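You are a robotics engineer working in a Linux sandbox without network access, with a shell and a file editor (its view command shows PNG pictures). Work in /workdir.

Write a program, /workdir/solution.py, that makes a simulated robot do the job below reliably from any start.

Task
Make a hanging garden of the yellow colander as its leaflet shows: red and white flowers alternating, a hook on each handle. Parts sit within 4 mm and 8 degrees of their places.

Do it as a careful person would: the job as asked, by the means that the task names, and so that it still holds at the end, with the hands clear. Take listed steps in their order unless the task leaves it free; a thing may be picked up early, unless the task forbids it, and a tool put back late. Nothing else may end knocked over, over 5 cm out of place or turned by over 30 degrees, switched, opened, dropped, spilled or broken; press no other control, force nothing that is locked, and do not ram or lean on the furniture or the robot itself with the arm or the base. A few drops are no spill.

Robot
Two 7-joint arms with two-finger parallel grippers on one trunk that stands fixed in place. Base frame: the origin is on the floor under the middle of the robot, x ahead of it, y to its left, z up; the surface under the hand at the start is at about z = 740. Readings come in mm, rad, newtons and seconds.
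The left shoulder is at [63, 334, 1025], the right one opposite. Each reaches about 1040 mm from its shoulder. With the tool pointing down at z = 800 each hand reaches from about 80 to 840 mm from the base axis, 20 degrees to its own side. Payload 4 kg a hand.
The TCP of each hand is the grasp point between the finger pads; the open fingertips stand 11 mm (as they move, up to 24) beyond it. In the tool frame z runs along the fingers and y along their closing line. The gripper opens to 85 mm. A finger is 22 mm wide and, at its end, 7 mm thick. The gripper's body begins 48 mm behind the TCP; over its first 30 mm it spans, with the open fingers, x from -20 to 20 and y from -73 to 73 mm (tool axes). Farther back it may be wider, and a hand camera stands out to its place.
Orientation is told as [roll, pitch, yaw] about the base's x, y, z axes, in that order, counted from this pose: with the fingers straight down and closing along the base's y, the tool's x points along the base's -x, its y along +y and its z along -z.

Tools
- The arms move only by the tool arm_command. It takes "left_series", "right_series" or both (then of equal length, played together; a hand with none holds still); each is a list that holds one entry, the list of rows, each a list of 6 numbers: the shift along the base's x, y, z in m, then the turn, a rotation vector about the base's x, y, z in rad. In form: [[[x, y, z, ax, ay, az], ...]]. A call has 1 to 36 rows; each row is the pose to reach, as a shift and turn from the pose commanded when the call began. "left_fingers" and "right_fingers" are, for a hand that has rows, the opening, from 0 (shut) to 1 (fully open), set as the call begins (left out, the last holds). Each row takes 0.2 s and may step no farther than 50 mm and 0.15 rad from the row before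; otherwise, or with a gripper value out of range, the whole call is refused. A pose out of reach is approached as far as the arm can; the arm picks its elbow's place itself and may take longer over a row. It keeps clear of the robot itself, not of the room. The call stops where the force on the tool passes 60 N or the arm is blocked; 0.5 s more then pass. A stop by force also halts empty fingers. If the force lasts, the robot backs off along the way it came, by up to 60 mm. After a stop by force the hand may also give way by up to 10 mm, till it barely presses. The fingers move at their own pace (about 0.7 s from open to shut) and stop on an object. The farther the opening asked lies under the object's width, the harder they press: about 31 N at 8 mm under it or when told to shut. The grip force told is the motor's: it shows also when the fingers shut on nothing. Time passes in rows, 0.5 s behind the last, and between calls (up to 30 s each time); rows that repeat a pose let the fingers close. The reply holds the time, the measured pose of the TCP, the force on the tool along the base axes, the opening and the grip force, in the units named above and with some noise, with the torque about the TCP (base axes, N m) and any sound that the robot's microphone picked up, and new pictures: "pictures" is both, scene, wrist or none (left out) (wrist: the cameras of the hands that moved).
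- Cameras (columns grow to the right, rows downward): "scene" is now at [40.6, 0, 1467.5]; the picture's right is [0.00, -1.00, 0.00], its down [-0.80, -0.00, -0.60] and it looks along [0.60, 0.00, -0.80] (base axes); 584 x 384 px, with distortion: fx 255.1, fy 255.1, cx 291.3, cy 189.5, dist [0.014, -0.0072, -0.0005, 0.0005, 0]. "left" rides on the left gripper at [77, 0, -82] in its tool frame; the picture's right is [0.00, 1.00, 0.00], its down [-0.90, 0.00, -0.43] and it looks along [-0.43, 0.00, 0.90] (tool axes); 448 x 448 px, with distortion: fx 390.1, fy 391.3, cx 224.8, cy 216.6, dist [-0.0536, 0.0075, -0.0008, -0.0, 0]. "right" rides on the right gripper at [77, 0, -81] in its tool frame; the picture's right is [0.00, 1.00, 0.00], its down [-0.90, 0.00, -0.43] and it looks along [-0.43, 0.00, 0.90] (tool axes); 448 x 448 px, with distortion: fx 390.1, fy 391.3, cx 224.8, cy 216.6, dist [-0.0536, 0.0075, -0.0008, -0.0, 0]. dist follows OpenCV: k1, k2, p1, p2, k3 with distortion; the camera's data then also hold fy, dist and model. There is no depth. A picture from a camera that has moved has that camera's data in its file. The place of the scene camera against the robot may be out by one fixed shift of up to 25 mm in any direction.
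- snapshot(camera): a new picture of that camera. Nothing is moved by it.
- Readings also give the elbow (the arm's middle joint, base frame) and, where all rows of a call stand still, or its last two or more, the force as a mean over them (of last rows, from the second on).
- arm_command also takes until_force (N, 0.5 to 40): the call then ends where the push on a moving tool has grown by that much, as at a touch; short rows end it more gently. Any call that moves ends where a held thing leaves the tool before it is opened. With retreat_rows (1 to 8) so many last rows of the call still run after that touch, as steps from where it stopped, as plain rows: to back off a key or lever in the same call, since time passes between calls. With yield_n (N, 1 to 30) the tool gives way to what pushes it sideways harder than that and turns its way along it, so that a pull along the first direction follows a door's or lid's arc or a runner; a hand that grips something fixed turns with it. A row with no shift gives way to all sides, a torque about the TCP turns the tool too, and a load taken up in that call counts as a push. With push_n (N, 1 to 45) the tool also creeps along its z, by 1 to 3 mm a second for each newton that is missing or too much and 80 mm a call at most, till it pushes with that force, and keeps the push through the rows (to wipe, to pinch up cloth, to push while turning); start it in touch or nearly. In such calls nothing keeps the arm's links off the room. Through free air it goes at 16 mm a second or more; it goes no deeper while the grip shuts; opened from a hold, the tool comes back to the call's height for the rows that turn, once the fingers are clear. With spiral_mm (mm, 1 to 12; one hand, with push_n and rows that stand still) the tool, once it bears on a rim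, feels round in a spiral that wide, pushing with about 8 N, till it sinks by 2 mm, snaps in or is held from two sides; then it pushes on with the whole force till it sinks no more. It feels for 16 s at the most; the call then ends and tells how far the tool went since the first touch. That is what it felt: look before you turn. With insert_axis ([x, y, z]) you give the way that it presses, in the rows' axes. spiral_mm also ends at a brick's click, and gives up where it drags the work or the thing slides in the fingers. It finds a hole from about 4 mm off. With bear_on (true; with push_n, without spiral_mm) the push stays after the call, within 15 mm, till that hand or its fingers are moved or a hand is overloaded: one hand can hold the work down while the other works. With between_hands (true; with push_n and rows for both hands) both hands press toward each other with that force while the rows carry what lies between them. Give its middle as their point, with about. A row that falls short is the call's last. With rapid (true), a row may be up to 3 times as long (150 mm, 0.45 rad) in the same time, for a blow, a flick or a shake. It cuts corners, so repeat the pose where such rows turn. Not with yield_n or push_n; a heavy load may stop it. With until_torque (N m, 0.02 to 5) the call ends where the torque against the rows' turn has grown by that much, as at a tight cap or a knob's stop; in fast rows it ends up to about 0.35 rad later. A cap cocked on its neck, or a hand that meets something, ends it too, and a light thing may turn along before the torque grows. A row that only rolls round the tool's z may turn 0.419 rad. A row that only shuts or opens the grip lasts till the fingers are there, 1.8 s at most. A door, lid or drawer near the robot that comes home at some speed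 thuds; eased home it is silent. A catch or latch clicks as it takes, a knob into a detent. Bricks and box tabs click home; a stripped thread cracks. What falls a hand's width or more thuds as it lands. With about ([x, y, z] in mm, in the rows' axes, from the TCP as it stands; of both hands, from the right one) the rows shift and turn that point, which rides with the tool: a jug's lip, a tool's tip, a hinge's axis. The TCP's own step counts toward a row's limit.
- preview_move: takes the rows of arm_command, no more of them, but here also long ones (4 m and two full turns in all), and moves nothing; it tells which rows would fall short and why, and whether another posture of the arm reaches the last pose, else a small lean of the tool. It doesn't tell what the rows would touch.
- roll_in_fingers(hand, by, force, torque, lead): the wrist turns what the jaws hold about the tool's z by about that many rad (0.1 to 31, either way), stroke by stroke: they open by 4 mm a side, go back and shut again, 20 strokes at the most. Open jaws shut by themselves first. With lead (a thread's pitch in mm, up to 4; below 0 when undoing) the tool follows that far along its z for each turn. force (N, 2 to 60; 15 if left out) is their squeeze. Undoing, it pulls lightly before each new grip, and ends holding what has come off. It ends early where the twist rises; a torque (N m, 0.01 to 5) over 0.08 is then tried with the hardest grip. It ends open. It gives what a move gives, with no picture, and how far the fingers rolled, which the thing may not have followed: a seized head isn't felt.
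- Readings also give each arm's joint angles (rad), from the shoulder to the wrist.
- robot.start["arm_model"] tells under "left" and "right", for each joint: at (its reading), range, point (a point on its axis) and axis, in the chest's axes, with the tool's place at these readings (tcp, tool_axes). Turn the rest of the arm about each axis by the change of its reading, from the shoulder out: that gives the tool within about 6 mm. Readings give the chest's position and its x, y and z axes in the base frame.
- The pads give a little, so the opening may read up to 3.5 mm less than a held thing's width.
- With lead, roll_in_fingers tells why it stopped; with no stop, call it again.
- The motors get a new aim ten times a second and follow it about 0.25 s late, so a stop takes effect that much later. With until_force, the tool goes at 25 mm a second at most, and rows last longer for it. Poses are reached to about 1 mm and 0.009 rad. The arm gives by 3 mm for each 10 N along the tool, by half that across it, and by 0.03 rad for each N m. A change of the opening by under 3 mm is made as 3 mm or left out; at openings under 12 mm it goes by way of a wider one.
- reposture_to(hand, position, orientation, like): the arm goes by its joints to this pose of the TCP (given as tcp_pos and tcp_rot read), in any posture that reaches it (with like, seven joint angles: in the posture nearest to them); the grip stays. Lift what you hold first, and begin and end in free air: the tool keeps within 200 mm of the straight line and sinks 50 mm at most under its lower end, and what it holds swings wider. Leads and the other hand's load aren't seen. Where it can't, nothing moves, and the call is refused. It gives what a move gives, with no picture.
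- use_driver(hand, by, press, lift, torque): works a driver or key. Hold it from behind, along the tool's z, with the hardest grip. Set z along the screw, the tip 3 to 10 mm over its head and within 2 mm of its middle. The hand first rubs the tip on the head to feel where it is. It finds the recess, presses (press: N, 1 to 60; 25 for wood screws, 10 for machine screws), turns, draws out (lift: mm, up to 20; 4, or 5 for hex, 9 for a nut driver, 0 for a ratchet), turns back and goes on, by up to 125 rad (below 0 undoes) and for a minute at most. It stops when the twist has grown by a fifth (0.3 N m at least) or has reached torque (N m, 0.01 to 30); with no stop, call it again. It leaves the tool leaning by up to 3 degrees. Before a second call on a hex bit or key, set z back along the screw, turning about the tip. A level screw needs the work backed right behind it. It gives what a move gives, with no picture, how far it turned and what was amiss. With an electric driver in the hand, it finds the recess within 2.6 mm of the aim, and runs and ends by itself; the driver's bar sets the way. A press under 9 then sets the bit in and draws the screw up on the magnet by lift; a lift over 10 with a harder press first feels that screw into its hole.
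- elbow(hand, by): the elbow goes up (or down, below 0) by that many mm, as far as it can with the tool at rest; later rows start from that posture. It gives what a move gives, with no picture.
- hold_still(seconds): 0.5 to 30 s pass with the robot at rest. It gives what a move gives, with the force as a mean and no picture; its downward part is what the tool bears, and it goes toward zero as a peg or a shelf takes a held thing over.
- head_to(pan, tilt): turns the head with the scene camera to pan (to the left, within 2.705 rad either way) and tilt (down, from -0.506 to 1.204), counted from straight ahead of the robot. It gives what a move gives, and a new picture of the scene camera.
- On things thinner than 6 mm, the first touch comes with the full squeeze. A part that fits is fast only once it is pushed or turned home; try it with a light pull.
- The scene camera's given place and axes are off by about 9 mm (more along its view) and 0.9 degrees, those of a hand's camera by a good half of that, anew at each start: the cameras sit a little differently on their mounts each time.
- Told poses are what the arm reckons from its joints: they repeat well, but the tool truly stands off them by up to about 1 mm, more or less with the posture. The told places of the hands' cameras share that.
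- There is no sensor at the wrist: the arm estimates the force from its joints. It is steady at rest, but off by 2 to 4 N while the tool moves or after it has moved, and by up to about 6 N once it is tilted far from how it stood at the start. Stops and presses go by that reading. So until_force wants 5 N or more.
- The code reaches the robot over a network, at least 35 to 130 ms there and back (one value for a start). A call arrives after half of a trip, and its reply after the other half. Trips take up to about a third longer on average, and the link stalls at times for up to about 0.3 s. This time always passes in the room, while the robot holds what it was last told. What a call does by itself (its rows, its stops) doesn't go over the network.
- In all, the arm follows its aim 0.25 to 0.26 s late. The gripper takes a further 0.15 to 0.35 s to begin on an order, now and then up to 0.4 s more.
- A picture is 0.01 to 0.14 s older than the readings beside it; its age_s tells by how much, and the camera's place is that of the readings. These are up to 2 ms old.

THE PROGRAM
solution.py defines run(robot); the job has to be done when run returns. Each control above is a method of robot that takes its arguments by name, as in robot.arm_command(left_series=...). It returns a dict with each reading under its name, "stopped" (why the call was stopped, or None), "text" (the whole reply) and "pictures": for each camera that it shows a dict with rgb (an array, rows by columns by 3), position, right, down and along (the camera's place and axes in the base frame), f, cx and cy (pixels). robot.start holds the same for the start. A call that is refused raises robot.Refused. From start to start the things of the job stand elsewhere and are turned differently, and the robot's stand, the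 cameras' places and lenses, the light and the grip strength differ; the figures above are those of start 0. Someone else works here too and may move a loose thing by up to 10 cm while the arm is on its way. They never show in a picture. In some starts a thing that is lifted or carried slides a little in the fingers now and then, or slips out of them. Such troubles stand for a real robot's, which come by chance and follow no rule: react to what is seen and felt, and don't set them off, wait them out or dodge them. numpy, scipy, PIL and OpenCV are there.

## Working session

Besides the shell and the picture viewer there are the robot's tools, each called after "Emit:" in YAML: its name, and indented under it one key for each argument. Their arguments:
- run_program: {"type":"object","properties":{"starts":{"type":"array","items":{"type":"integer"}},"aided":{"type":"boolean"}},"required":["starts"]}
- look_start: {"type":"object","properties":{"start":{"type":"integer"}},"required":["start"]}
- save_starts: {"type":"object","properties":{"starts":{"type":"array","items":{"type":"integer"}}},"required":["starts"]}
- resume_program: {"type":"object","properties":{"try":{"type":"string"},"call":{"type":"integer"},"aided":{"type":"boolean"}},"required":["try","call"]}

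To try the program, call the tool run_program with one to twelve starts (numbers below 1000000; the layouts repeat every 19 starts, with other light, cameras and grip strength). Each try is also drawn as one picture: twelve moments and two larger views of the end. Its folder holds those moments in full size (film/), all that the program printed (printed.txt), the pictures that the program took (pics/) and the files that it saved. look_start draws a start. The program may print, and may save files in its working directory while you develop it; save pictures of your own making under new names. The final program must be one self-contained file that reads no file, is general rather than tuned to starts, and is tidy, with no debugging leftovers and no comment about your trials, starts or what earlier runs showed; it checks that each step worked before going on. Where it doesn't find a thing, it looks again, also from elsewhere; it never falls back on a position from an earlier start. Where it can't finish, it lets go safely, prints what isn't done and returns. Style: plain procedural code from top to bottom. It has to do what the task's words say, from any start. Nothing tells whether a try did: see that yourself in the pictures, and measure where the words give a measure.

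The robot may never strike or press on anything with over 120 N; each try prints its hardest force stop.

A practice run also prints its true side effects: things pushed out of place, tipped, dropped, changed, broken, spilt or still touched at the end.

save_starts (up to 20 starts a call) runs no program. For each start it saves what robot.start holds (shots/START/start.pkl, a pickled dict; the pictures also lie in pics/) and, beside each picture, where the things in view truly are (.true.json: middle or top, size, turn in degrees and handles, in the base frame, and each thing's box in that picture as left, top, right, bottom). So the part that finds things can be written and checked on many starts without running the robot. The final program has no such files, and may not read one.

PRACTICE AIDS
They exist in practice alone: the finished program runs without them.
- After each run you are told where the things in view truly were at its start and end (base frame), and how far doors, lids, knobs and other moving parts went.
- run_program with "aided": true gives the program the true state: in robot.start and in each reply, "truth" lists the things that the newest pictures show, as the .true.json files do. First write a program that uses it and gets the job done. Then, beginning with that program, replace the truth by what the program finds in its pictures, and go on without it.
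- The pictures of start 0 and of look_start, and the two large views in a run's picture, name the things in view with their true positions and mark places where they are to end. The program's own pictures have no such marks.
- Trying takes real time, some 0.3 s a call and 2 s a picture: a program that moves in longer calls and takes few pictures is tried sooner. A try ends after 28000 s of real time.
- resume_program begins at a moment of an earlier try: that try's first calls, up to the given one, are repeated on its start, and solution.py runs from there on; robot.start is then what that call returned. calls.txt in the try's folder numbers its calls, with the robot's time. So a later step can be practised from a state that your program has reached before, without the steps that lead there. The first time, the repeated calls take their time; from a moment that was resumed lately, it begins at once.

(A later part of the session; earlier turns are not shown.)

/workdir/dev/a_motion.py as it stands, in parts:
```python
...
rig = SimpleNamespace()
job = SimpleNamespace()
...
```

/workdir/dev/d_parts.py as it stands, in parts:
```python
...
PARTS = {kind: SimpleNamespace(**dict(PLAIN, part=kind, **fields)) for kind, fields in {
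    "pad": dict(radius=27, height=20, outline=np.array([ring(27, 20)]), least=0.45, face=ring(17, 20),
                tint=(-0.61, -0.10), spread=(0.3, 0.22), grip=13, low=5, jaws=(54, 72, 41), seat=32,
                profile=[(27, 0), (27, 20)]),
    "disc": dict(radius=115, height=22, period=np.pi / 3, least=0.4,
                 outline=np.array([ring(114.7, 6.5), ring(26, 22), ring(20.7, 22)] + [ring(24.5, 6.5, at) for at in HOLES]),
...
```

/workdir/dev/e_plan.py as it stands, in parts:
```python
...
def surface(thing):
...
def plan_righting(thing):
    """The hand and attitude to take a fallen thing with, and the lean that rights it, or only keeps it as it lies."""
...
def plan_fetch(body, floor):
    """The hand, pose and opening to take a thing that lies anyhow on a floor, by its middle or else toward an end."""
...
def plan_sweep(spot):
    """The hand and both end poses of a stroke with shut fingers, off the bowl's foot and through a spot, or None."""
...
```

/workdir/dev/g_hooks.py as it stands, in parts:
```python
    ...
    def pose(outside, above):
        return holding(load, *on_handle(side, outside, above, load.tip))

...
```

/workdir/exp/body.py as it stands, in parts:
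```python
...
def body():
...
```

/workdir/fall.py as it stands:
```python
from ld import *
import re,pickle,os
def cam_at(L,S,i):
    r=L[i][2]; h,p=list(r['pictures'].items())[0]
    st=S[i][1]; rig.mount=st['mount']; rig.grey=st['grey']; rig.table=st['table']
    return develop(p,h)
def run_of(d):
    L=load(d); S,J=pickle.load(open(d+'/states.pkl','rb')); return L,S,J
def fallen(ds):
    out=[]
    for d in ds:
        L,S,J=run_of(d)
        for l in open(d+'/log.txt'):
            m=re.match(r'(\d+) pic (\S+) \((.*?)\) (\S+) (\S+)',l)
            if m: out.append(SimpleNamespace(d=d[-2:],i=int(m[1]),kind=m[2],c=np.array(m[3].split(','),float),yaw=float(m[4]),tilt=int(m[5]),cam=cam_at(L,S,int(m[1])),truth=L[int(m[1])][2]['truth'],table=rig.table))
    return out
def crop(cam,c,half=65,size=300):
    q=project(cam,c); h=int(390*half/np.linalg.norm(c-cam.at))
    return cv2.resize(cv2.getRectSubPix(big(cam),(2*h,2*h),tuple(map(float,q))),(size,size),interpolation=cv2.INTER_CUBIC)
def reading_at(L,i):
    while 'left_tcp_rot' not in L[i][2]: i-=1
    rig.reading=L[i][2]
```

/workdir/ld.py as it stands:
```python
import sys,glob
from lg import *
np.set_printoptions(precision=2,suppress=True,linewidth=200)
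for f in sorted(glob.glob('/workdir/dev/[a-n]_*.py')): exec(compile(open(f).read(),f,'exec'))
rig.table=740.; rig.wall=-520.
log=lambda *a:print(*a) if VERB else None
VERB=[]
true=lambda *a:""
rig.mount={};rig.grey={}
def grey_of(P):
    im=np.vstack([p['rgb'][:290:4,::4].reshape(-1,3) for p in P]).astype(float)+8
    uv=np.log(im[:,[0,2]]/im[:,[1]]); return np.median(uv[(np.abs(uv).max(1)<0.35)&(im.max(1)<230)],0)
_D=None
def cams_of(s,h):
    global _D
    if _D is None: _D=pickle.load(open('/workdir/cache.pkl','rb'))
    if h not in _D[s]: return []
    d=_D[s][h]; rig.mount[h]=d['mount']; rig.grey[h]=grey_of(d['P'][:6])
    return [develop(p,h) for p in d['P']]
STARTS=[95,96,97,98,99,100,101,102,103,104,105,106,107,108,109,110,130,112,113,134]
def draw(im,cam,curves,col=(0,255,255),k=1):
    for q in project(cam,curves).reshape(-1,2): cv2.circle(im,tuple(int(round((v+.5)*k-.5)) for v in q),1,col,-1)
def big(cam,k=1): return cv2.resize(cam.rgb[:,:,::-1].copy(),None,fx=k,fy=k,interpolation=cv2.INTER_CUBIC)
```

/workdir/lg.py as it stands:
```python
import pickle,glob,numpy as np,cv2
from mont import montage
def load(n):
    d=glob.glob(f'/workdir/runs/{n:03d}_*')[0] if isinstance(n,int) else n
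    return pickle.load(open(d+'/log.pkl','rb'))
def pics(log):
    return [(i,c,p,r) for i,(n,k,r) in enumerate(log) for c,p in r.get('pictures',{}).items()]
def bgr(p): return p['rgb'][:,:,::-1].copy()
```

View /tmp/a.png

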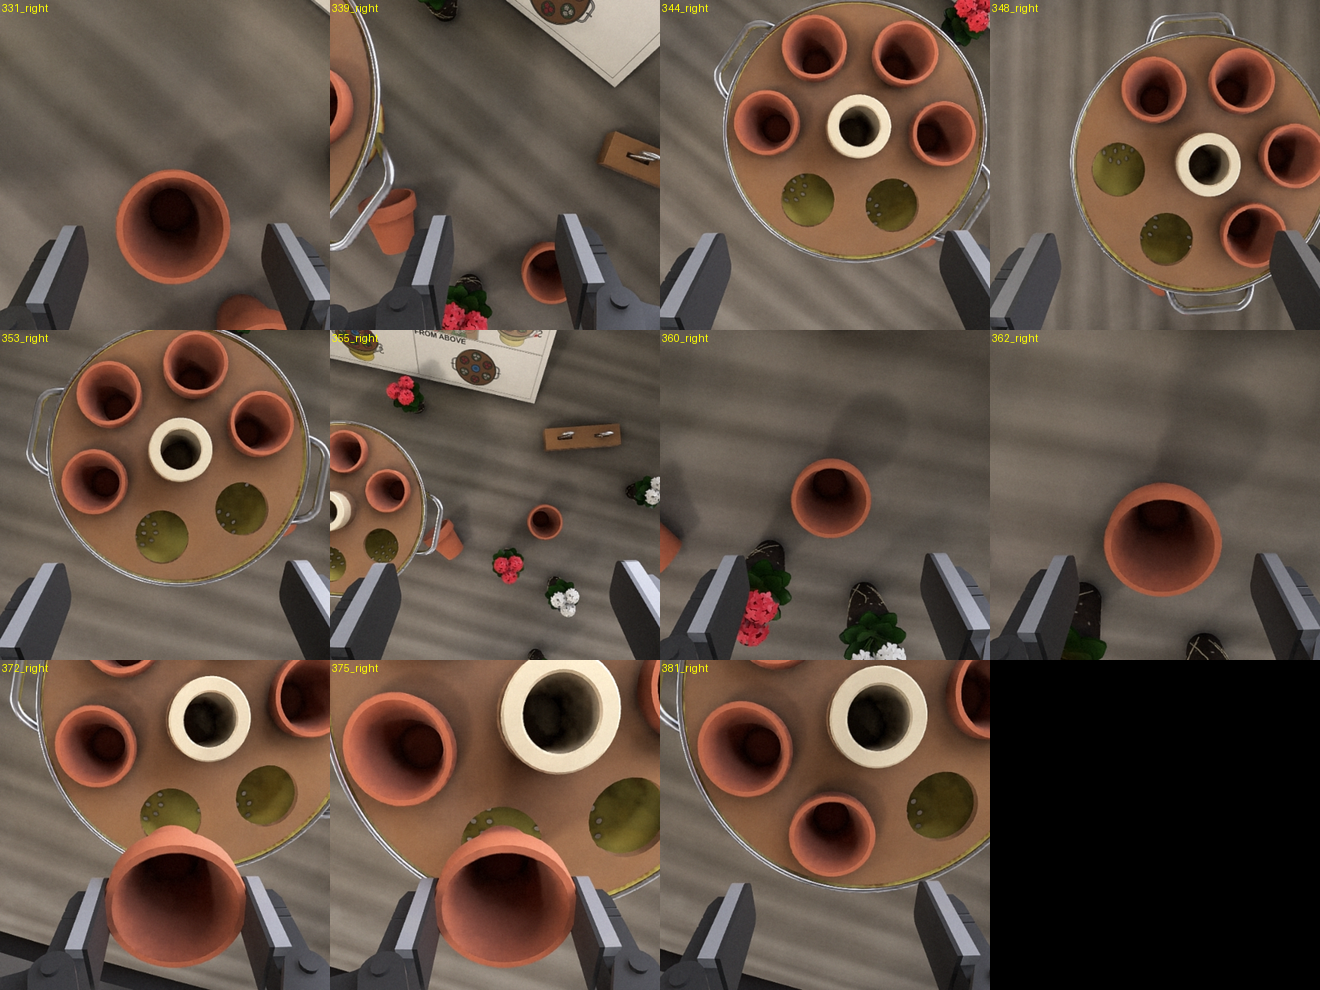

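View /tmp/h.png

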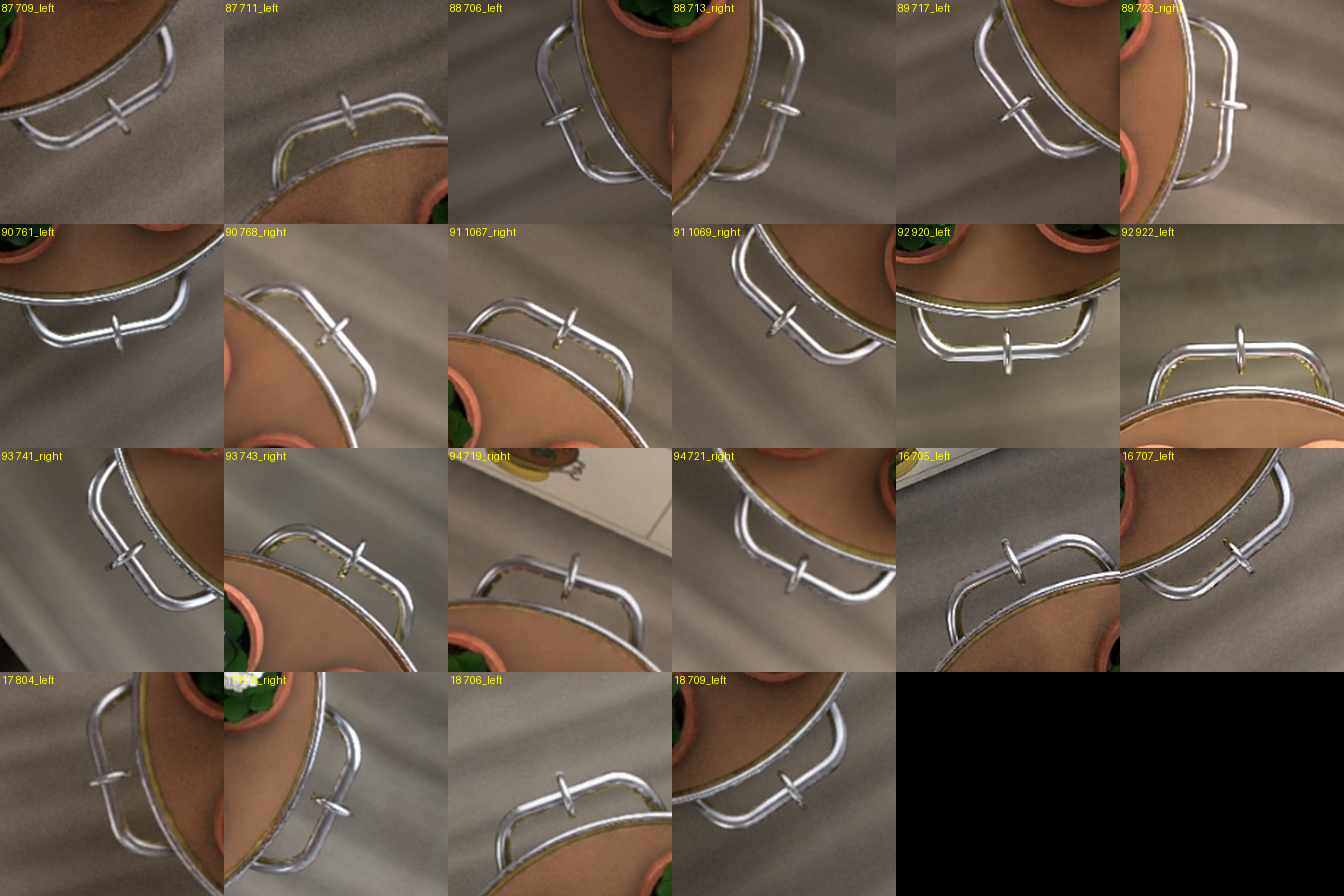

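```bash
cd /workdir && sed -n 835,1035p solution.py; cat bx.sh; cat mkres2.py | cut -c1-200 | head -60; cat exp/body.py | head -60
```

```text
def colour_agreement(cam, bodies, slack):
    """For each body, the sum of the marks that it covers in a picture."""
    pixels = project(cam, bodies)
    spread = pixels - pixels.mean(-2, keepdims=True)
    area = np.sqrt(np.linalg.det(spread.swapaxes(-1, -2) @ spread)) / pixels.shape[-2]
    return area * sample(cv2.GaussianBlur(cam.marks, (0, 0), slack), pixels).mean(-1)


def fit_stray(part, cams, floor):
    """Points on the part that some marked pictures show over a floor in the colander, or None. It may be sunk in a hole."""
    body = body_of(part) - PARTS[part].height / 2 * UP

    def bodies_at(p):
        bodies = posed(body[::len(body) // 100], p[:, :3], np.c_[p[:, 3:], np.zeros(len(p))])
        return np.maximum(bodies, (-np.inf, -np.inf, floor))

    places = lattice(np.arange(-128, 129, 8), np.arange(-128, 129, 8), np.arange(4, 100, 8)) + (*job.at[:2], floor)
    place = places[sum(colour_agreement(cam, places[:, None] + lattice(*[[-12, 0, 12]] * 3), 2) for cam in cams).argmax()]
    poses = lattice([-14, 0, 14], [-14, 0, 14], [-42, -28, -14, 0, 14], *[np.arange(-3, 3.1, 0.5)] * 2)
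    poses = poses[np.hypot(*poses[:, 3:].T) < 3.2] + (*place, 0, 0)
    starts = poses[np.argsort(-sum(colour_agreement(cam, bodies_at(poses), 4) for cam in cams))[:24:3]]
    pose, _ = max((fit_edges(cams, bodies_at, start, [3, 3, 3, 0.12, 0.12], 1.0, colour_agreement) for start in starts),
                  key=lambda fit: fit[1])
    axes = Rotation.from_rotvec([*pose[3:], 0]).as_matrix()
    new = np.mean([sample(cam.marks == 1, project(cam, bodies_at(pose[None]))) for cam in cams])
    return body @ axes.T + pose[:3] if new > 0.25 else None


def take_stock():
    for across in (0.7 * job.at[1], 200.0, -100.0):
        target = np.array([880.0, across, rig.table + 110])
        job.leaflet = find_leaflet(view("left", target, 560, -outward("left", target), 0.9))
        if job.leaflet is not None:
            break
    else:
        raise RuntimeError("the leaflet was not found")
    cams = [survey(*stop) for stop in SURVEY]
    job.clutter, rig.wall = find_clutter(cams), find_wall(cams)


# ---------------------------------------------------------------- choosing how to hold the hand

AROUND = np.arange(0, 2 * np.pi, np.pi / 18)


def fingertip(opening):
    """How far the fingertips stand beyond the TCP."""
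    return np.sqrt(57 ** 2 - (opening / 2 - 5) ** 2) - 31.9


def hand_boxes(opening):
    """The hand as boxes in the tool's frame: from and to along x, half the width, from and to along z."""
    tip, half = fingertip(opening), opening / 2
    return np.array([(-11, 11, half + 7, tip - 6, tip), (-11, 11, half + 13, tip - 42, tip - 6),
                     (-16, 16, half + 32, tip - 75, tip - 42), (-20, 20, 73, -100, -48), (-54, 66, 38, -160, -82),
                     (66, 100, 20, -120, -83), (40, 80, 50, -162, -128), (-50, 50, 50, -370, -160)], np.float32)


def gap_to_hand(points, opening):
    """The least room between the hand and some points in the tool's frame."""
    (x, y, z), boxes = points.astype(np.float32).T, hand_boxes(opening).T[..., None]
    return np.sqrt((np.maximum(np.maximum(boxes[0] - x, x - boxes[1]), 0) ** 2 + np.maximum(abs(y) - boxes[2], 0) ** 2
                    + np.maximum(np.maximum(boxes[3] - z, z - boxes[4]), 0) ** 2).min(initial=1e6))


def clearance(points, hand, pos, heading, lean, opening):
    """The least room between the hand and the table or some points, at a pose and on the way up from it."""
    boxes, axes = hand_boxes(opening)[2:], tool_axes(heading, lean)
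    room = 6 + pos[2] - rig.table + ((boxes[:, :2] * axes[2, 0]).min(1) + (boxes[:, 3:] * axes[2, 2]).min(1)).min()
    for higher in (0, 60, 120, 180):
        place = within_reach(hand, pos + higher * UP, heading, lean)
        if higher == 0 or apart(place, pos) > 1:
            room = min(room, gap_to_hand((points - place) @ axes, opening))
    return room


def best_attitude(hand, pose_at, attitudes, points, opening, headroom):
    """Of some (heading, lean) pairs, the one with most room and fewest twists and failures.

    Returns its merit, and the hand's position, heading and lean.
    """
    best = (-np.inf, None, None, None)
    middle, reach = pose_at(*attitudes[0]), max(260, 420 * np.sin(min(abs(attitudes[0][1]), 1.5)))
    points, clutter = (cloud[np.linalg.norm((cloud - middle)[:, :2], axis=1) < reach] for cloud in (points, job.clutter))
    for heading, lean in sorted(attitudes, key=lambda pair: abs(wrap(pair[0] - outward(hand, middle)))):
        pos, spin = pose_at(heading, lean), abs(wrap(heading - outward(hand, middle)))
        corners = pos + np.array([(100, 0, -83), (0, 75, -48), (0, -75, -48), (0, 0, 25)]) @ tool_axes(heading, lean).T
        if (26 - 2 * spin > best[0] and spin < 2.7 and corners[:, 1].min() > rig.wall + 22
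                and all(reaches(hand, place, heading, lean) for place in
                        (pos, pos + headroom * UP, within_reach(hand, pos + 2.7 * headroom * UP, heading, lean)))):
            room = clearance(points, hand, pos, heading, lean, opening)
            failures = sum(apart(place, pos) < 45 and abs(wrap(h - heading)) < 0.45 and abs(t - lean) < 0.18
                           for other, place, h, t in job.failures if other == hand)
            merit = (min(room, 18) + min(room, 6) * 4 - 24 - 2 * spin - 5 * failures
                     + min(clearance(clutter, hand, pos, heading, lean, opening), 20) * 0.4)
            best = max(best, (merit, pos, heading, lean), key=lambda choice: choice[0])
    return best


def merit_of(hand, pose, points, headroom, opening=22):
    return best_attitude(hand, lambda *_: pose[0], [pose[1:]], points, opening, headroom)[0]


def grip_point(shape, foot, heading, lean):
    """Where the TCP goes to hold an upright thing whose foot is at a point."""
    beyond = (shape.grip - shape.low - 11 * np.sin(lean)) / np.cos(lean)
    return foot + shape.grip * UP + tool_axes(heading, lean)[:, 2] * (beyond - fingertip(shape.jaws[0]))


def plan_transfer(thing, seat=None, hole=-1):
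    """The hand and attitude to take an upright thing with, and the heading to bring it to its seat with."""
    shape, plans = PARTS[thing.kind], []
    here, there = obstacles(thing), obstacles(thing, hole)
    for hand in sorted(SHOULDER, key=lambda hand: apart(SHOULDER[hand], thing.at) - 150 * (hand in rig.out)):
        for lean in (0.3, 0.15, 0.45, 0.0, 0.6, 0.72, 0.85):
            take = put = best_attitude(hand, lambda h, t: grip_point(shape, thing.at, h, t), [(h, lean) for h in AROUND],
                                       there if thing.at[2] > rig.table + 20 else here, shape.jaws[1], 90)
            if take[1] is not None and seat is not None:
                headings = take[2] - thing.yaw + job.yaw + AROUND[::6] if thing.kind == "disc" else AROUND
                put = best_attitude(hand, lambda h, t: grip_point(shape, seat, h, t), [(h, lean) for h in headings],
                                    there, shape.jaws[0] + 12, 90)
            if put[1] is not None:
                plans.append(SimpleNamespace(merit=take[0] + put[0] - 8 * abs(lean - 0.25), take_merit=take[0], hand=hand,
                                             heading=take[2], lean=lean, put_heading=put[2], put_lean=lean))
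                if plans[-1].merit > 47:
                    break
        if plans and max(plan.merit for plan in plans) > 35:
            break
    return max(plans, key=lambda plan: plan.merit, default=None)


def plan_righting(thing):
    """The hand and attitude to take a fallen thing with, and the lean that rights it, or only keeps it as it lies."""
    shape, points, plans = PARTS[thing.kind], obstacles(thing), []
    for hand, side, lean in product(SHOULDER, (1, -1), np.arange(-0.45, 0.96, 0.1)):
        headings = AROUND[::3] if shape.fallen.tilt > 3 else [thing.yaw + np.pi * (side < 0)]
        take = best_attitude(hand, lambda h, t: grip_point(shape, thing.at, h, t), [(h, lean) for h in headings],
                             points, shape.jaws[1], 90)
        righted = lean + side * (1.45 if shape.fallen.tilt > 3 else min(shape.fallen.tilt, 1.7))
        if take[1] is not None:
            fits = -0.5 < righted < 1.5
            plans.append(SimpleNamespace(merit=take[0] - 6 * abs(lean - 0.1) - (6 * abs(righted - 0.5) if fits else 20),
                                         take_merit=take[0], hand=hand, heading=take[2], lean=lean,
                                         put_lean=righted if fits else lean))
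    return max(plans, key=lambda plan: plan.merit, default=None)


def plan_take(thing, seat=None, hole=-1):
    return plan_righting(thing) if PARTS[thing.kind].fallen else plan_transfer(thing, seat, hole)


def plan_fetch(body, floor):
    """The hand, pose and opening to take a thing that lies anyhow on a floor, by its middle or else toward an end."""
    shown, points, plans = body[body[:, 2] > floor], obstacles(), []
    lengthwise = np.linalg.svd(shown - shown.mean(0), full_matrices=False)[2][0]

    def width(heading, lean):
        x, y, _ = ((shown - spot) @ tool_axes(heading, lean)).T
        return 2 * np.abs(y[np.abs(x) < 14]).max(initial=0)

    for share in (0.0, 0.16, -0.16, 0.32, -0.32):
        spot = (shown.min(0) + shown.max(0)) / 2 + share * np.ptp(shown @ lengthwise) * lengthwise
        for hand in SHOULDER:
            for opening, lean, beyond in lattice([52, 62, 72, 85], np.arange(0, 1.41, 0.2), [15, 6]):
                beyond = min(beyond, (spot[2] - floor - 2 - 11 * np.sin(lean)) / np.cos(lean))
                attitudes = [(h, lean) for h in AROUND if width(h, lean) < opening - 9]
                merit, *pose = best_attitude(hand, lambda h, t: spot + (beyond - 22) * tool_axes(h, t)[:, 2], attitudes,
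                                             points, opening, 60) if attitudes else [-np.inf]
                if merit > -12:
                    plans.append(SimpleNamespace(merit=merit - 0.5 * opening - 6 * lean + 1.5 * beyond - 50 * abs(share),
                                                 hand=hand, pose=pose, opening=opening, width=width(*pose[1:])))
        if any(plan.merit > 0 for plan in plans):
            break
    return max(plans, key=lambda plan: plan.merit, default=None)


def plan_sweep(spot):
    """The hand and both end poses of a stroke with shut fingers, off the bowl's foot and through a spot, or None."""
    points, plans = obstacles(), []
    points = points[(np.abs(np.linalg.norm((points - job.at)[:, :2], axis=1) - 133) > 14) | (points[:, 2] > rig.table + 120)]
    for hand, side, (nearest_in, length), lean, slant in product(SHOULDER, (1, -1), ((80, 140), (80, 100), (90, 100)),
                                                                 (-0.9, 1.05, 1.2), np.arange(-0.75, 0.8, 0.15)):
        out = bearing(spot - job.at) - 0.4 * side
        deepest = job.at + max(0.9 * apart(spot, job.at) - 22, nearest_in) * level(out) + 15 * UP
        heading, ahead = out + np.pi * (lean > 0) + slant, level(out + side * np.pi / 2)
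        way = [backed((deepest + along * ahead, heading - side * along / 290, lean), fingertip(0))
               for along in np.linspace(-50, length, 8)]
        merit = min(merit_of(hand, pose, points, 0, 0) for pose in way + [backed(way[0], 65)])
        if merit > 0:
            merit += 0.1 * length - nearest_in - 12 * abs(side * slant + 0.3) - 4 * ahead[0]
            plans.append((merit, hand, way[0], way[-1]))
    return max(plans, key=lambda plan: plan[0])[1:] if plans else None


def free_spot(hand, radius, height, lean, least_spin):
    """A bare place for a load, and how to hold the hand there with the TCP at a height: (position, heading)."""
    spots = lattice(np.arange(360, 700, 30), np.arange(max(rig.wall + 150, -500), 480, 30), [rig.table])
    points = np.vstack([obstacles(), job.clutter, job.clutter + 30 * UP])
    room = cKDTree(points[:, :2]).query(spots[:, :2])[0] - radius
#!/bin/bash
cd /workdir/dev; cat [a-n]_*.py ../exp/$1.py rec.py > ../solution.py; cd ..; python -m py_compile solution.py
# builds exp/e7.py: resume from snapshots given as run:call ; body in exp/body.py
import sys,glob,pickle,base64,zlib
from fall import *
ST={}
for a in sys.argv[1:]:
    d,i=a.split(':'); i=int(i); L,S,J=run_of('runs/'+d)
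    j,r=S[i]; j=dict(j,leaflet=J['leaflet'].astype(np.float32),clutter=J['clutter'])
    reading_at(L,i); ST[rig.reading['time_s']]=(j,r)
b=base64.b64encode(zlib.compress(pickle.dumps(ST))).decode()
open('exp/e7.py','w').write('''
def run(robot):
    import pickle,base64,zlib
    ST=pickle.loads(zlib.decompress(base64.b64decode("%s")))
    rig.reading=robot.hold_still(seconds=0.5)
    J,R=ST[min(ST,key=lambda t:abs(t-rig.reading["time_s"]))]
    vars(job).update(J); vars(rig).update(R)
    rig.robot=robot
    body()
    park("left"); park("right")
'''%b+open('exp/body.py').read())
print(sorted(ST))
def where(part, near, hand):
    view(hand, near, 450)
    T=[t for t in REC.log[-1][2]['truth'] if _NAMES[part] in t['name']]
    t=min(T,key=lambda t:apart(t['centre'],near)); return np.array(t['centre'],float),t['tilt']

def shove(part, angle, lying, to):
    look_for(part, job.at)
    for _ in range(3):
        plan,thing=max(((p,t) for t in loose(part) for p in [plan_take(t)] if p),key=lambda q:q[0].merit)
        if pick(thing,plan): break
        look_for(part, thing.at)
    hand=plan.hand
    spots=[]
    for a in product(angle,(190,220,250)):
        a,r=a
        spot=job.at+r*level(a)
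        lean=plan.lean+(0.75 if lying else 0)
        m,pos,h,_=best_attitude(hand,lambda h,t: spot+(PARTS[part].grip*(0.8 if lying else 1)+4)*UP,[(h,lean) for h in AROUND if not lying or abs(np.cos(h-a))<0.55],obstacles(),70,90)
        if m>15: spots.append((m-0.1*r+min(60,cKDTree(np.vstack([surface(t) for t in job.loose])[:,:2]).query(spot[:2])[0]),a,pos,h))
    m,a,pos,h=max(spots,key=lambda s:s[0])
    log('X place',part,m,a)
    cross(hand,pos,h,lean,30,100); move(hand,pos+40*UP,h,lean); move(hand,pos,h,lean,step=8,until_force=7); let_go(); set_fingers(hand,85)
    c,tilt=where(part,pos*(1,1,0)+rig.table*UP,hand); a=bearing(c-job.at)
    log('X lies',part,c-job.at,tilt)
    pts=obstacles(); pts=pts[(np.abs(np.linalg.norm((pts - job.at)[:, :2], axis=1) - 133) > 14) | (pts[:, 2] > rig.table + 120)]
    best=[]
    for hd,lean,sl in product(SHOULDER,(-0.8,0.8,1.0,1.1),(0,0.15,-0.15,0.3,-0.3)):
        way=[backed((job.at+r*level(a)+15*UP,a+np.pi*(lean>0)+sl,lean),22) for r in (apart(c,job.at)+60,to+24)]
        best.append((min(merit_of(hd,p,pts,0,25) for p in way)-20*abs(sl),hd,way))
    m,hand,way=max(best,key=lambda b:b[0]); log('X push',m,hand)
    if m>5:
        take_turn(hand); set_fingers(hand,34 if part=='pad' else 25)
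        cross(hand,*way[0]); move(hand,*way[0],until_force=10); move(hand,*way[1],step=8,until_force=6); back_off(hand,90); rise(hand,rig.table+200); set_fingers(hand,85)
    c,tilt=where(part,job.at+190*level(a),hand)
    log('X under',part,c-job.at,apart(c,job.at),tilt)

def body():
    job.swept=[]
    L,R=np.radians([70,90,105]),np.radians([255,270,285,300])
    def trial(part,hole,angles,lying,to):
        try: shove(part,angles,lying,to)
        except Exception as e:
            log('X shove failed',part,_tb.format_exc()[-200:])
            if job.load: lay_down(0.3)
        try: put_in(part,hole); log('X done',part)
        except RuntimeError as e: log('X FAILED',part,e)
    put_in('pad'); put_in('disc')
    trial('cup',None,L,True,95)
    trial('stopper',None,L,False,95)
```

```bash
cd /workdir && sed -n 1035,1175p solution.py; sed -n 1275,1362p solution.py
```

```text
    room = cKDTree(points[:, :2]).query(spots[:, :2])[0] - radius
    room[np.linalg.norm(spots - job.at, axis=1) < 130] = -200
    merits = (np.minimum(room, 80) - 0.04 * np.linalg.norm((spots - tool_frame(hand)[0])[:, :2], axis=1)
              - 0.3 * np.maximum(np.linalg.norm((spots - SHOULDER[hand])[:, :2], axis=1) - 620, 0))
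    best = (-np.inf, None, None)
    for k in np.argsort(-merits)[:40:2]:
        if best[0] < merits[k] + 40 and room[k] > 8:
            attitudes = [(h, lean) for h in AROUND if abs(wrap(h - outward(hand, spots[k]))) >= least_spin]
            merit, pos, heading, _ = best_attitude(hand, lambda *_: spots[k] + height * UP, attitudes, points, 75, 90)
            best = max(best, (merits[k] + 2 * merit, pos, heading), key=lambda choice: choice[0])
    return best[1:]


def cross(hand, pos, heading, lean, radius=0.0, below=0.0):
    """Travel to above a point, just clear of all on the way. A load has a radius and hangs below the TCP."""
    take_turn(hand)
    way = np.linspace(tool_frame(hand)[0][:2], pos[:2], 30)
    points = obstacles()
    near = points[cKDTree(way).query(points[:, :2])[0] < max(95, radius + 50), 2]
    return travel(hand, pos, heading, lean, near.max(initial=rig.table + 130) + 35 + max(below, 35))


# ---------------------------------------------------------------- following the colander

def garden_edges():
    """What is seen of the garden from above, in the frame of the disc."""
    kinds = [kind for kind, _ in job.done]
    curves = [RIM[:4]]
    for hole in range(6):
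        filling = [kind for kind, k in job.done if k == hole]
        rims = PARTS["pot"].outline + PARTS["pot"].seat * UP if filling else ring(24.5, 130.5)[None]
        curves.append(rims[:1 if len(filling) > 1 else 2] + HOLES[hole])
    top = [kind for kind in ("disc", "cup", "stopper") if kind in kinds][-1]
    curves.append(PARTS[top].outline[top == "disc":][:2] + PARTS[top].seat * UP)
    return np.vstack(curves)


def follow_colander(cam, trust=0.5):
    """Update the colander's pose from a picture. Returns how far it was off, or None if it is not seen."""
    if ("disc", None) in job.done:
        curves, yaw = garden_edges(), job.yaw + job.skew
        shifts = lattice(np.arange(-112, 113, 4), np.arange(-112, 113, 4), [0])
        scores = agreement(cam, standing(curves[:, ::2], shifts + (*job.at[:2], yaw), rig.table), 2.5)
        start = shifts[np.argmax(scores * (1 + 0.3 * (np.abs(shifts).max(1) < 6)))] + (*job.at[:2], yaw)
        place, score = fit_edges([cam], lambda p: standing(curves, p, rig.table), start, [1.5, 1.5, 0.02], 1.5)
        turned, trust = place[2] - yaw, trust * min(1.0, (score / 0.4) ** 2)
    else:
        fit = fit_drain_holes([cam], rig.mount[cam.hand], np.array([*job.at, 0, 0, job.yaw]))
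        if fit is None:
            return None
        place, turned, trust, score = fit[0], wrap(fit[1] - job.yaw, np.pi / 3), 1.6 * trust, 1.0
    off = max(apart(place, job.at), 100 * abs(turned))
    if score < (0.12 if off < 6 else 0.2):
        return None
    share = trust if off < 6 else 1.0
    job.at, job.yaw = job.at + share * np.append(place[:2] - job.at[:2], 0), job.yaw + share * turned
    return off


def refind_colander(hand):
    """Look for the colander from higher up, with an empty hand. Returns the picture."""
    for spin in (0.0, 0.8, -0.8, 1.6, -1.6):
        cam = view(hand, job.at + 100 * UP, 400, spin)
        off = follow_colander(cam)
        if off is not None and off < 6:
            return cam
    raise RuntimeError("the colander was lost from sight")


# ---------------------------------------------------------------- taking a part and setting it down

SOFT = ("pad", "red", "white")


def nearest(things, point, limit):
    return min((thing for thing in things if apart(thing.at, point) < limit),
               key=lambda thing: apart(thing.at, point), default=None)


def lift(hand, body):
    """Lift a thing, given as points on it, and bring it out from under the colander's rim if it reaches there."""
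    away = level(bearing(body.mean(0) - job.at))
    overlap = (colander_surface() @ away).max() + 6 - (body @ away).min() if body[:, 2].min() < rig.table + 10 else 0
    move(hand, tool_frame(hand)[0] + 50 * UP + max(overlap, 0) * away, step=15, settle=0)


def pick(thing, plan):
    """Grip a loose thing and lift it. Returns it as a load, with its pose in the tool's frame, or None."""
    shape, hand, attitude = PARTS[thing.kind], plan.hand, (plan.heading, plan.lean)
    sight = (plan.heading, max(plan.lean, 0.15)) if shape.fallen else attitude
    width, opened, shut = shape.jaws
    take_turn(hand)
    set_fingers(hand, opened)
    high = grip_point(shape, thing.at, *attitude) + (190 if thing.kind == "disc" else 135 - shape.low) * UP
    if cross(hand, high, *sight) or move(hand, within_reach(hand, high, *sight), *sight):
        return None
    if thing.at[2] < rig.table + 5:
        found = note_things(snapshot(hand), shape.part if shape.fallen else None)
        forget(thing)
        seen = nearest([other for other in found if other.kind == thing.kind], thing.at, 10)
        if seen is None or (shape.fallen and shape.fallen.tilt < 3 and abs(wrap(seen.yaw - thing.yaw)) > 0.15):
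            return None
        thing = seen
        room = clearance(obstacles(thing), hand, grip_point(shape, thing.at, *attitude), *attitude, opened)
        if room < 4 and plan.take_merit > 12:
            return None
    if move(hand, grip_point(shape, thing.at, *sight) + (shape.height - shape.low + 14) * UP, *sight, until_force=10):
        return None
    freedoms = ([shift((1.2, 0, 0)), shift((0, 1.2, 0))] + [shift(1.5 * UP)] * int(thing.at[2] > rig.table + 5)
                + [twist(0.03 * UP)] * (shape.period > 0))
    place, axes, score = fit_pose(snapshot(hand), shape.outline, thing.at, turn(thing.yaw), thing.at, freedoms, 1.0)
    forget(thing)
    if score < 0.6 * shape.least:
        return None
    goal = grip_point(shape, place, *attitude)
    move(hand, goal + (shape.height - shape.low + 6) * UP, *attitude)
    move(hand, goal, *attitude, step=10, until_force=8)
    if tool_frame(hand)[0][2] > goal[2] + (5 if shape.fallen else 3):
        return None
    held = set_fingers(hand, shut)
    if not (shut - 3 if shape.part in SOFT else width - 7) < held < width + 6:
        set_fingers(hand, opened)
        return None
    pos, tool = tool_frame(hand)
    job.load = SimpleNamespace(kind=thing.kind, hand=hand, foot=(place - pos) @ tool * (1, 0, 1), axes=tool.T @ axes,
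                               width=held, colour=shape.part in SOFT and between_fingers(shape.part, snapshot(hand)))
    lift(hand, surface(thing))
    return job.load


def between_fingers(part, cam):
    """How many pixels between the fingers have the colour of a soft part."""
    return (coloured(cam, "pad") if part == "pad" else leafy(cam))[200:, 160:290].sum()


def still_held(cam):
    """Whether the load is still in the fingers: a hard one keeps them apart, a soft one has to be seen."""
    load, part = job.load, PARTS[job.load.kind].part
    narrow = rig.reading[load.hand + "_opening"] < load.width - 4
    if between_fingers(part, cam) < load.colour / 4 if part in SOFT else narrow:
        job.load = None
    shape, hand, sure = PARTS[load.kind], load.hand, False
    lean = np.arctan2(load.axes[0, 2], -load.axes[2, 2])
    entry = {"pad": 40, "cup": 72, "pot": 51, "red": 60, "white": 60}.get(load.kind, 20) * UP

    def aim():
        skew = wrap(bearing(tool_axes(heading, lean) @ load.axes[:, 0]) - job.yaw, np.pi / 3)
        turned = heading - skew if load.kind == "disc" else heading
        return seat_of(load.kind, hole) - tool_axes(turned, lean) @ load.foot, turned, lean

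    for _ in range(6):
        stopped = cross(hand, *aim(), shape.radius, -(tool_axes(0, lean) @ load.foot)[2])
        cam = snapshot(hand)
        if not still_held(cam):
            return False
        off = None if stopped else follow_colander(cam)
        if off is None and not stopped and not sure:
            refind_colander(OTHER[hand])
            sure = True
        elif not stopped and (off is None or off < 6):
            move_exactly(hand, aim()[0] + entry, *aim()[1:], step=20)
            cam = snapshot(hand)
            if not still_held(cam):
                return False
            if load.kind == "disc":
                measure_disc(cam)
            if (follow_colander(cam, 0.0) or 0) < 6:
                move_exactly(hand, aim()[0] + entry, *aim()[1:], settle=0)
                move(hand, aim()[0] - 1.5 * UP, *aim()[1:], step=8, until_force=8)
                if tool_frame(hand)[0][2] < aim()[0][2] + (4 if load.kind == "stopper" else 11):
                    let_go()
                    return True
                rise(hand, aim()[0][2] + 90, step=12)
                break
    look_for(load.kind, lay_down(lean))
    return False


def at_seat(kind, hole, cam):
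    """The thing that a picture shows at a seat, or None, with how many times the allowed error it is off."""
    shape, flower = PARTS[kind], kind in ("red", "white")
    seat = seat_of(kind, hole)
    rough = nearest(find_things(kind, cam, seat[2]), seat, 25)
    if flower and not rough:
        return None
    freedoms = ([shift((1.5, 0, 0)), shift((0, 1.5, 0))] + [shift(2 * UP)] * (kind in ("pad", "disc", "cup", "pot"))
                + [twist(0.03 * UP)] * (shape.period > 0))
    start, yaw = (rough.at, rough.yaw) if rough else (seat, job.yaw)
    place, axes, score = fit_pose(cam, shape.outline, start, turn(yaw), seat, freedoms, 1.2)
    skew = wrap(bearing(axes[:, 0]) - job.yaw, np.pi / 3) * (kind == "disc")
    error = max(apart(place, seat) / (7 if flower else 3), abs(place[2] - seat[2]) / 5, abs(skew) / 0.025)
    if score < (0.85 if rough else 1.05) * shape.least:
        return None
    return SimpleNamespace(kind=kind, at=place, yaw=bearing(axes[:, 0]), score=score, error=error, skew=skew)


def view_seat(kind, hole, hand, spin=0.0):
    take_turn(hand)
    set_fingers(hand, 85)
    cam = view(hand, (seat_of(kind, hole) + job.at) / 2 + 60 * UP, 290, spin)
    follow_colander(cam)
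    return cam


def check_seat(kind, hole, cam):
    """Look at a seat in a picture, and from above if that does not show the part well seated."""
    thing = at_seat(kind, hole, cam)
    for spin in (0.9, -0.4):
        if thing is None or thing.error > 1:
            thing = at_seat(kind, hole, view_seat(kind, hole, cam.hand, spin))
    return thing


def clear_the_way(thing, seat, hole):
    """Set aside the loose part that most hinders taking a thing. False if that does not help."""
    def gain(other):
        everything = job.loose
        forget(other)
        plan = plan_take(thing, seat, hole)
        job.loose = everything
        return plan.take_merit if plan else -np.inf

    near = [other for other in job.loose if 0 < apart(other.at, thing.at) < 190 and PARTS[other.kind].radius < 50]
    merit, blocker = max(((gain(other), other) for other in near), key=lambda pair: pair[0], default=(0, None))
    plan = merit > 14 and plan_take(blocker)
    if plan and pick(blocker, plan):
        look_for(PARTS[blocker.kind].part, lay_down(plan.put_lean))
    return bool(plan)
```

```bash
cd /workdir && cat fall.py | cut -c1-200 | head -40; cat build.sh; sed -n 690,835p solution.py
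```

```text
from ld import *
import re,pickle,os
def cam_at(L,S,i):
    r=L[i][2]; h,p=list(r['pictures'].items())[0]
    st=S[i][1]; rig.mount=st['mount']; rig.grey=st['grey']; rig.table=st['table']
    return develop(p,h)
def run_of(d):
    L=load(d); S,J=pickle.load(open(d+'/states.pkl','rb')); return L,S,J
def fallen(ds):
    out=[]
    for d in ds:
        L,S,J=run_of(d)
        for l in open(d+'/log.txt'):
            m=re.match(r'(\d+) pic (\S+) \((.*?)\) (\S+) (\S+)',l)
            if m: out.append(SimpleNamespace(d=d[-2:],i=int(m[1]),kind=m[2],c=np.array(m[3].split(','),float),yaw=float(m[4]),tilt=int(m[5]),cam=cam_at(L,S,int(m[1])),truth=L[int(m[1])][2]['truth'],ta
    return out
def crop(cam,c,half=65,size=300):
    q=project(cam,c); h=int(390*half/np.linalg.norm(c-cam.at))
    return cv2.resize(cv2.getRectSubPix(big(cam),(2*h,2*h),tuple(map(float,q))),(size,size),interpolation=cv2.INTER_CUBIC)
def reading_at(L,i):
    while 'left_tcp_rot' not in L[i][2]: i-=1
    rig.reading=L[i][2]
#!/bin/bash
cd /workdir/dev
if [ "$1" = final ]; then cat [a-n]_*.py z_run.py | grep -v '#DEV' > ../solution.py; else cat [a-n]_*.py z_run.py rec.py > ../solution.py; fi
cd ..; python -m py_compile solution.py; wc -l solution.py


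# ---------------------------------------------------------------- what stands where

# Views that cover the table, each as hand, x, y, heading and lean.
SURVEY = [("right", 440, -580, -1.5, 0.85), ("right", 780, -560, -0.9, 0.85), ("right", 780, -340, 0, 0.55),
          ("right", 760, -70, 0, 0.5), ("right", 430, -70, 0, 0.44), ("right", 430, -330, 0, 0.44),
          ("left", 470, 150, 0, 0.44), ("left", 780, 170, 0, 0.5), ("left", 780, 470, 0, 0.55), ("left", 470, 480, 0, 0.44)]
CORNERS = [("right", 640, -250, 0.7, 0.44), ("right", 300, -200, 1.2, 0.3), ("left", 640, 300, -0.7, 0.44),
           ("left", 300, 200, -1.2, 0.3)]


def column(at, radius, height, lid=True):
    count = max(8, int(radius * 0.8))
    return at + np.vstack([ring(radius, z, count=count) for z in np.linspace(0, height, int(height / 13) + 2)]
                          + [ring(min(radius / 2, 26), height, count=12)] * lid)


def surface(thing):
    if PARTS[thing.kind].fallen:
        return thing.at + PARTS[thing.kind].fallen.body @ turn(thing.yaw).T
    if thing.kind == "block":
        return standing(np.vstack([rectangle(65, 18, 24)[:, ::2], rectangle(45, 3, 57)[:, ::2]]).reshape(-1, 3),
                        np.array([(*thing.at[:2], thing.yaw)]), thing.at[2])[0]
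    if thing.kind in ("disc", "stopper"):
        return np.vstack([column(thing.at, PARTS[thing.kind].radius, 10),
                          column(thing.at, PARTS[thing.kind].jaws[0] / 2, PARTS[thing.kind].height)])
    return column(thing.at, PARTS[thing.kind].radius, PARTS[thing.kind].height)


def seat_of(kind, hole=None):
    return job.at + (0 if hole is None else turn(job.yaw + job.skew) @ HOLES[hole]) + PARTS[kind].seat * UP


def colander_surface():
    wall = [ring(radius, z, count=70) for radius, z in ((72, 51), (89, 69), (102, 89), (111, 108), (117, 130))]
    handles = np.vstack([handle_edges()[:, ::5].reshape(-1, 3) * (1, 1, share) for share in (0.3, 0.55, 0.8, 1.03)])
    return job.at + np.vstack(wall + [column(0, 121, 131, False), handles @ turn(job.yaw).T])


def planted(kinds, hole=-1):
    return [column(seat_of(kind, k), PARTS[kind].radius, PARTS[kind].height)
            for kind, k in job.done if k != hole and kind in kinds]


def obstacles(without=None, hole=-1):
    """Points on all that is known to stand about, but for one loose thing or what is planted in one hole."""
    return np.vstack([job.leaflet, colander_surface()] + planted(("cup", "pot", "red", "white", "stopper"), hole)
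                     + [surface(thing) for thing in job.loose if thing is not without])


def note_things(cam, sought=None):
    """Enter the upright things of a picture, and fallen ones of a part that is sought, as loose things. Returns them."""
    def on_table(kinds):
        return [thing for kind in kinds for thing in find_things(kind, cam, rig.table)
                if thing.at[0] > NEAR_EDGE and apart(thing.at, job.at) > 95
                and apart(unproject(cam, project(cam, surface(thing).mean(0)), rig.table + 140)[0], job.at) > 105]

    found = on_table(NEEDED)
    fallen = on_table([kind for kind, shape in PARTS.items() if shape.fallen and shape.part == sought])
    found += [thing for thing in fallen if all(apart(thing.at, other.at) > 36 for other in found)]
    for thing in sorted(found, key=lambda thing: thing.score - PARTS[thing.kind].least):
        large = thing.kind in ("disc", "block")
        job.loose = [old for old in job.loose if apart(old.at, thing.at) > (76 if large and old.kind == thing.kind else 36)]
        job.loose.append(thing)
    return [thing for thing in found if any(thing is other for other in job.loose)]


def loose(part):
    return [thing for thing in job.loose if PARTS[thing.kind].part == part]


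def forget(thing):
    job.loose = [other for other in job.loose if other is not thing]


def silhouettes(cam, clouds, margin=17):
    """The part of a picture that the open fingers and some known things take up."""
    known = np.zeros(cam.bright.shape, np.uint8)
    known[260:, :95] = known[260:, 353:] = 1
    for points in clouds:
        cv2.fillConvexPoly(known, cv2.convexHull(project(cam, points).astype(np.int32)), 1)
    return cv2.dilate(known, np.ones((margin, margin))) > 0


def find_clutter(cams):
    """Points that some picture shows as coloured but unknown, and that none shows as bare table."""
    cells = lattice(np.arange(250, 1000, 14), np.arange(-800, 800, 14), rig.table + np.array([30, 60, 90, 120]))
    coloured_in, bare_in = np.zeros((2, len(cells)))
    for cam in cams:
        tinted = np.abs(cam.tint).max(2) > 0.2
        unknown = ~silhouettes(cam, [job.leaflet, colander_surface()] + [surface(thing) for thing in job.loose])
        pixels = project(cam, cells)
        coloured_in += sample(unknown & ndimage.binary_opening(tinted, iterations=2), pixels)
        bare_in += sample(unknown & ~ndimage.binary_dilation(tinted, iterations=3), pixels)
    return cells[(coloured_in > 0.5) & (bare_in < 0.5)]


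def find_wall(cams):
    """Where the table ends at the lighter wall on the right."""
    across, steps = np.arange(-440, -960, -3), 0
    for cam in cams:
        pixels = project(cam, lattice(np.arange(300, 800, 10), across, [rig.table])).reshape(-1, len(across), 2)
        shade, inside = np.log(sample(cam.bright, pixels) + 1), (np.abs(pixels - 224) < 220).all(2)
        steps += (np.clip(shade[:, 6:] - shade[:, :-6], -0.4, 0.4) * (inside[:, 6:] & inside[:, :-6])).mean(0)
    return across[steps.argmax() + 3] if steps.max() > 0.3 else rig.wall


def survey(hand, x, y, heading, lean, sought=None):
    take_turn(hand)
    if rig.reading[hand + "_opening"] < 60:
        set_fingers(hand, 85)
    cam = view(hand, np.array([x, y, rig.table]), 520, heading - outward(hand, (x, y)), lean)
    note_things(cam, sought)
    return cam


def missing(part):
    return len(loose(part)) + sum(kind == part for kind, _ in job.done) < NEEDED[part]


def look_for(part, near):
    """Look round a point and then over the table, till as many of a part are known as are still needed."""
    hand = min(SHOULDER, key=lambda hand: apart(SHOULDER[hand], near) - 150 * (hand in rig.out))
    x, y = np.clip(near[:2], (380, rig.wall + 150), (780, 500))
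    elsewhere = sorted(SURVEY + CORNERS, key=lambda stop: apart(stop[1:], near))
    for stop in [(hand, x, y, outward(hand, (x, y)), LOOK_DOWN)] + elsewhere:
        if missing(part):
            survey(*stop, part)


def mark_colours(cam, part):
    """Mark each pixel as speaking for a fallen part, against it, or neither where it shows something known."""
    flower = part in ("red", "white")
    alike = ("red", "white") if flower else (part,)
    marks = (cam.tint[..., 0] > 0.45) & (cam.tint[..., 1] < 0.05) if part == "pot" else coloured(cam, part)
    if part in ("cup", "white"):
        marks &= cam.bright > 1.3 * np.median(cam.bright)
    if flower:
        marks |= leafy(cam) | ((cam.bright < 0.65 * np.median(cam.bright)) & (np.abs(cam.tint - (0.15, -0.1)) < 0.15).all(2))
    known = silhouettes(cam, [cloud[cloud[:, 2] > rig.table + 125] for cloud in planted(alike)], 7)
    known |= silhouettes(cam, [job.leaflet] + [surface(thing) for kind in alike for thing in loose(kind)])
    hidden = silhouettes(cam, planted(("red", "white")))
    cam.marks = np.where(marks, 1.0 - known, 0.4 * hidden - 0.7)
    return cam
```

```bash
cd /workdir && cat ld.py | head -20; cat > t114.py <<'EOF'
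from fall import *
import time
L,S,J=run_of('runs/060_start64')
j,r=S[max(S)] if isinstance(S,dict) else S[-1]
vars(job).update(j); vars(rig).update(r)
job.leaflet=J['leaflet']; job.clutter=J['clutter'][:0]
reading_at(L,len(L)-1)
rig.table=740.; rig.wall=-750
job.leaflet=job.leaflet-job.leaflet.mean(0)*(1,1,0)+(860,10,0)
job.at=np.array([559.,18,740]); job.yaw=np.radians(-88); job.skew=0; job.failures=[]
job.done=[('pad',None),('disc',None),('cup',None)]+[('pot',k) for k in range(5)]
def T(kind,x,y,yaw=0): return SimpleNamespace(kind=kind,at=np.array([x,y,740.]),yaw=yaw,score=1)
print([k for k in PARTS])
base=[T('white',686,-425),T('red',356,-323),T('white',493,-325),T('red',747,-12),T('block',748,-278,1.3)]
for yaw in (0.3,0.3+np.pi):
  kind=[k for k,s in PARTS.items() if s.fallen and s.part=='pot'][0]
  pot=T(kind,528,-120,yaw); body=surface(pot)
  for extra in ([T('red',524,-229)],[]):
    job.loose=base+extra+[pot]
    t=time.time(); p=plan_righting(pot); job.loose=base+extra
    f=plan_fetch(body,740.); s=plan_sweep(body.mean(0))
    print(kind,round(yaw,2),len(extra),'right',p and round(p.take_merit,1),'fetch',f and (round(f.merit,1),f.hand,np.round(f.pose[1:],2)),'sweep',s and s[0],round(time.time()-t,1))
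EOF
python t114.py
```

```text
import sys,glob
from lg import *
np.set_printoptions(precision=2,suppress=True,linewidth=200)
for f in sorted(glob.glob('/workdir/dev/[a-n]_*.py')): exec(compile(open(f).read(),f,'exec'))
rig.table=740.; rig.wall=-520.
log=lambda *a:print(*a) if VERB else None
VERB=[]
true=lambda *a:""
rig.mount={};rig.grey={}
def grey_of(P):
    im=np.vstack([p['rgb'][:290:4,::4].reshape(-1,3) for p in P]).astype(float)+8
    uv=np.log(im[:,[0,2]]/im[:,[1]]); return np.median(uv[(np.abs(uv).max(1)<0.35)&(im.max(1)<230)],0)
_D=None
def cams_of(s,h):
    global _D
    if _D is None: _D=pickle.load(open('/workdir/cache.pkl','rb'))
    if h not in _D[s]: return []
    d=_D[s][h]; rig.mount[h]=d['mount']; rig.grey[h]=grey_of(d['P'][:6])
    return [develop(p,h) for p in d['P']]
STARTS=[95,96,97,98,99,100,101,102,103,104,105,106,107,108,109,110,130,112,113,134]
['pad', 'disc', 'cup', 'pot', 'red', 'white', 'stopper', 'block', 'lying cup', 'lying pot', 'upturned pot', 'lying stopper', 'lying red', 'lying white', 'hook']
lying pot 0.3 1 right -16.2 fetch (np.float64(-38.6), 'left', array([0.52, 0.8 ])) sweep None 4.6
lying pot 0.3 0 right -16.2 fetch (np.float64(-38.6), 'left', array([0.52, 0.8 ])) sweep right 4.6
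lying pot 3.44 1 right -20.1 fetch (np.float64(-41.8), 'right', array([0.87, 0.4 ])) sweep None 4.7
lying pot 3.44 0 right -20.1 fetch (np.float64(-37.8), 'right', array([0.87, 1.  ])) sweep right 4.5
```

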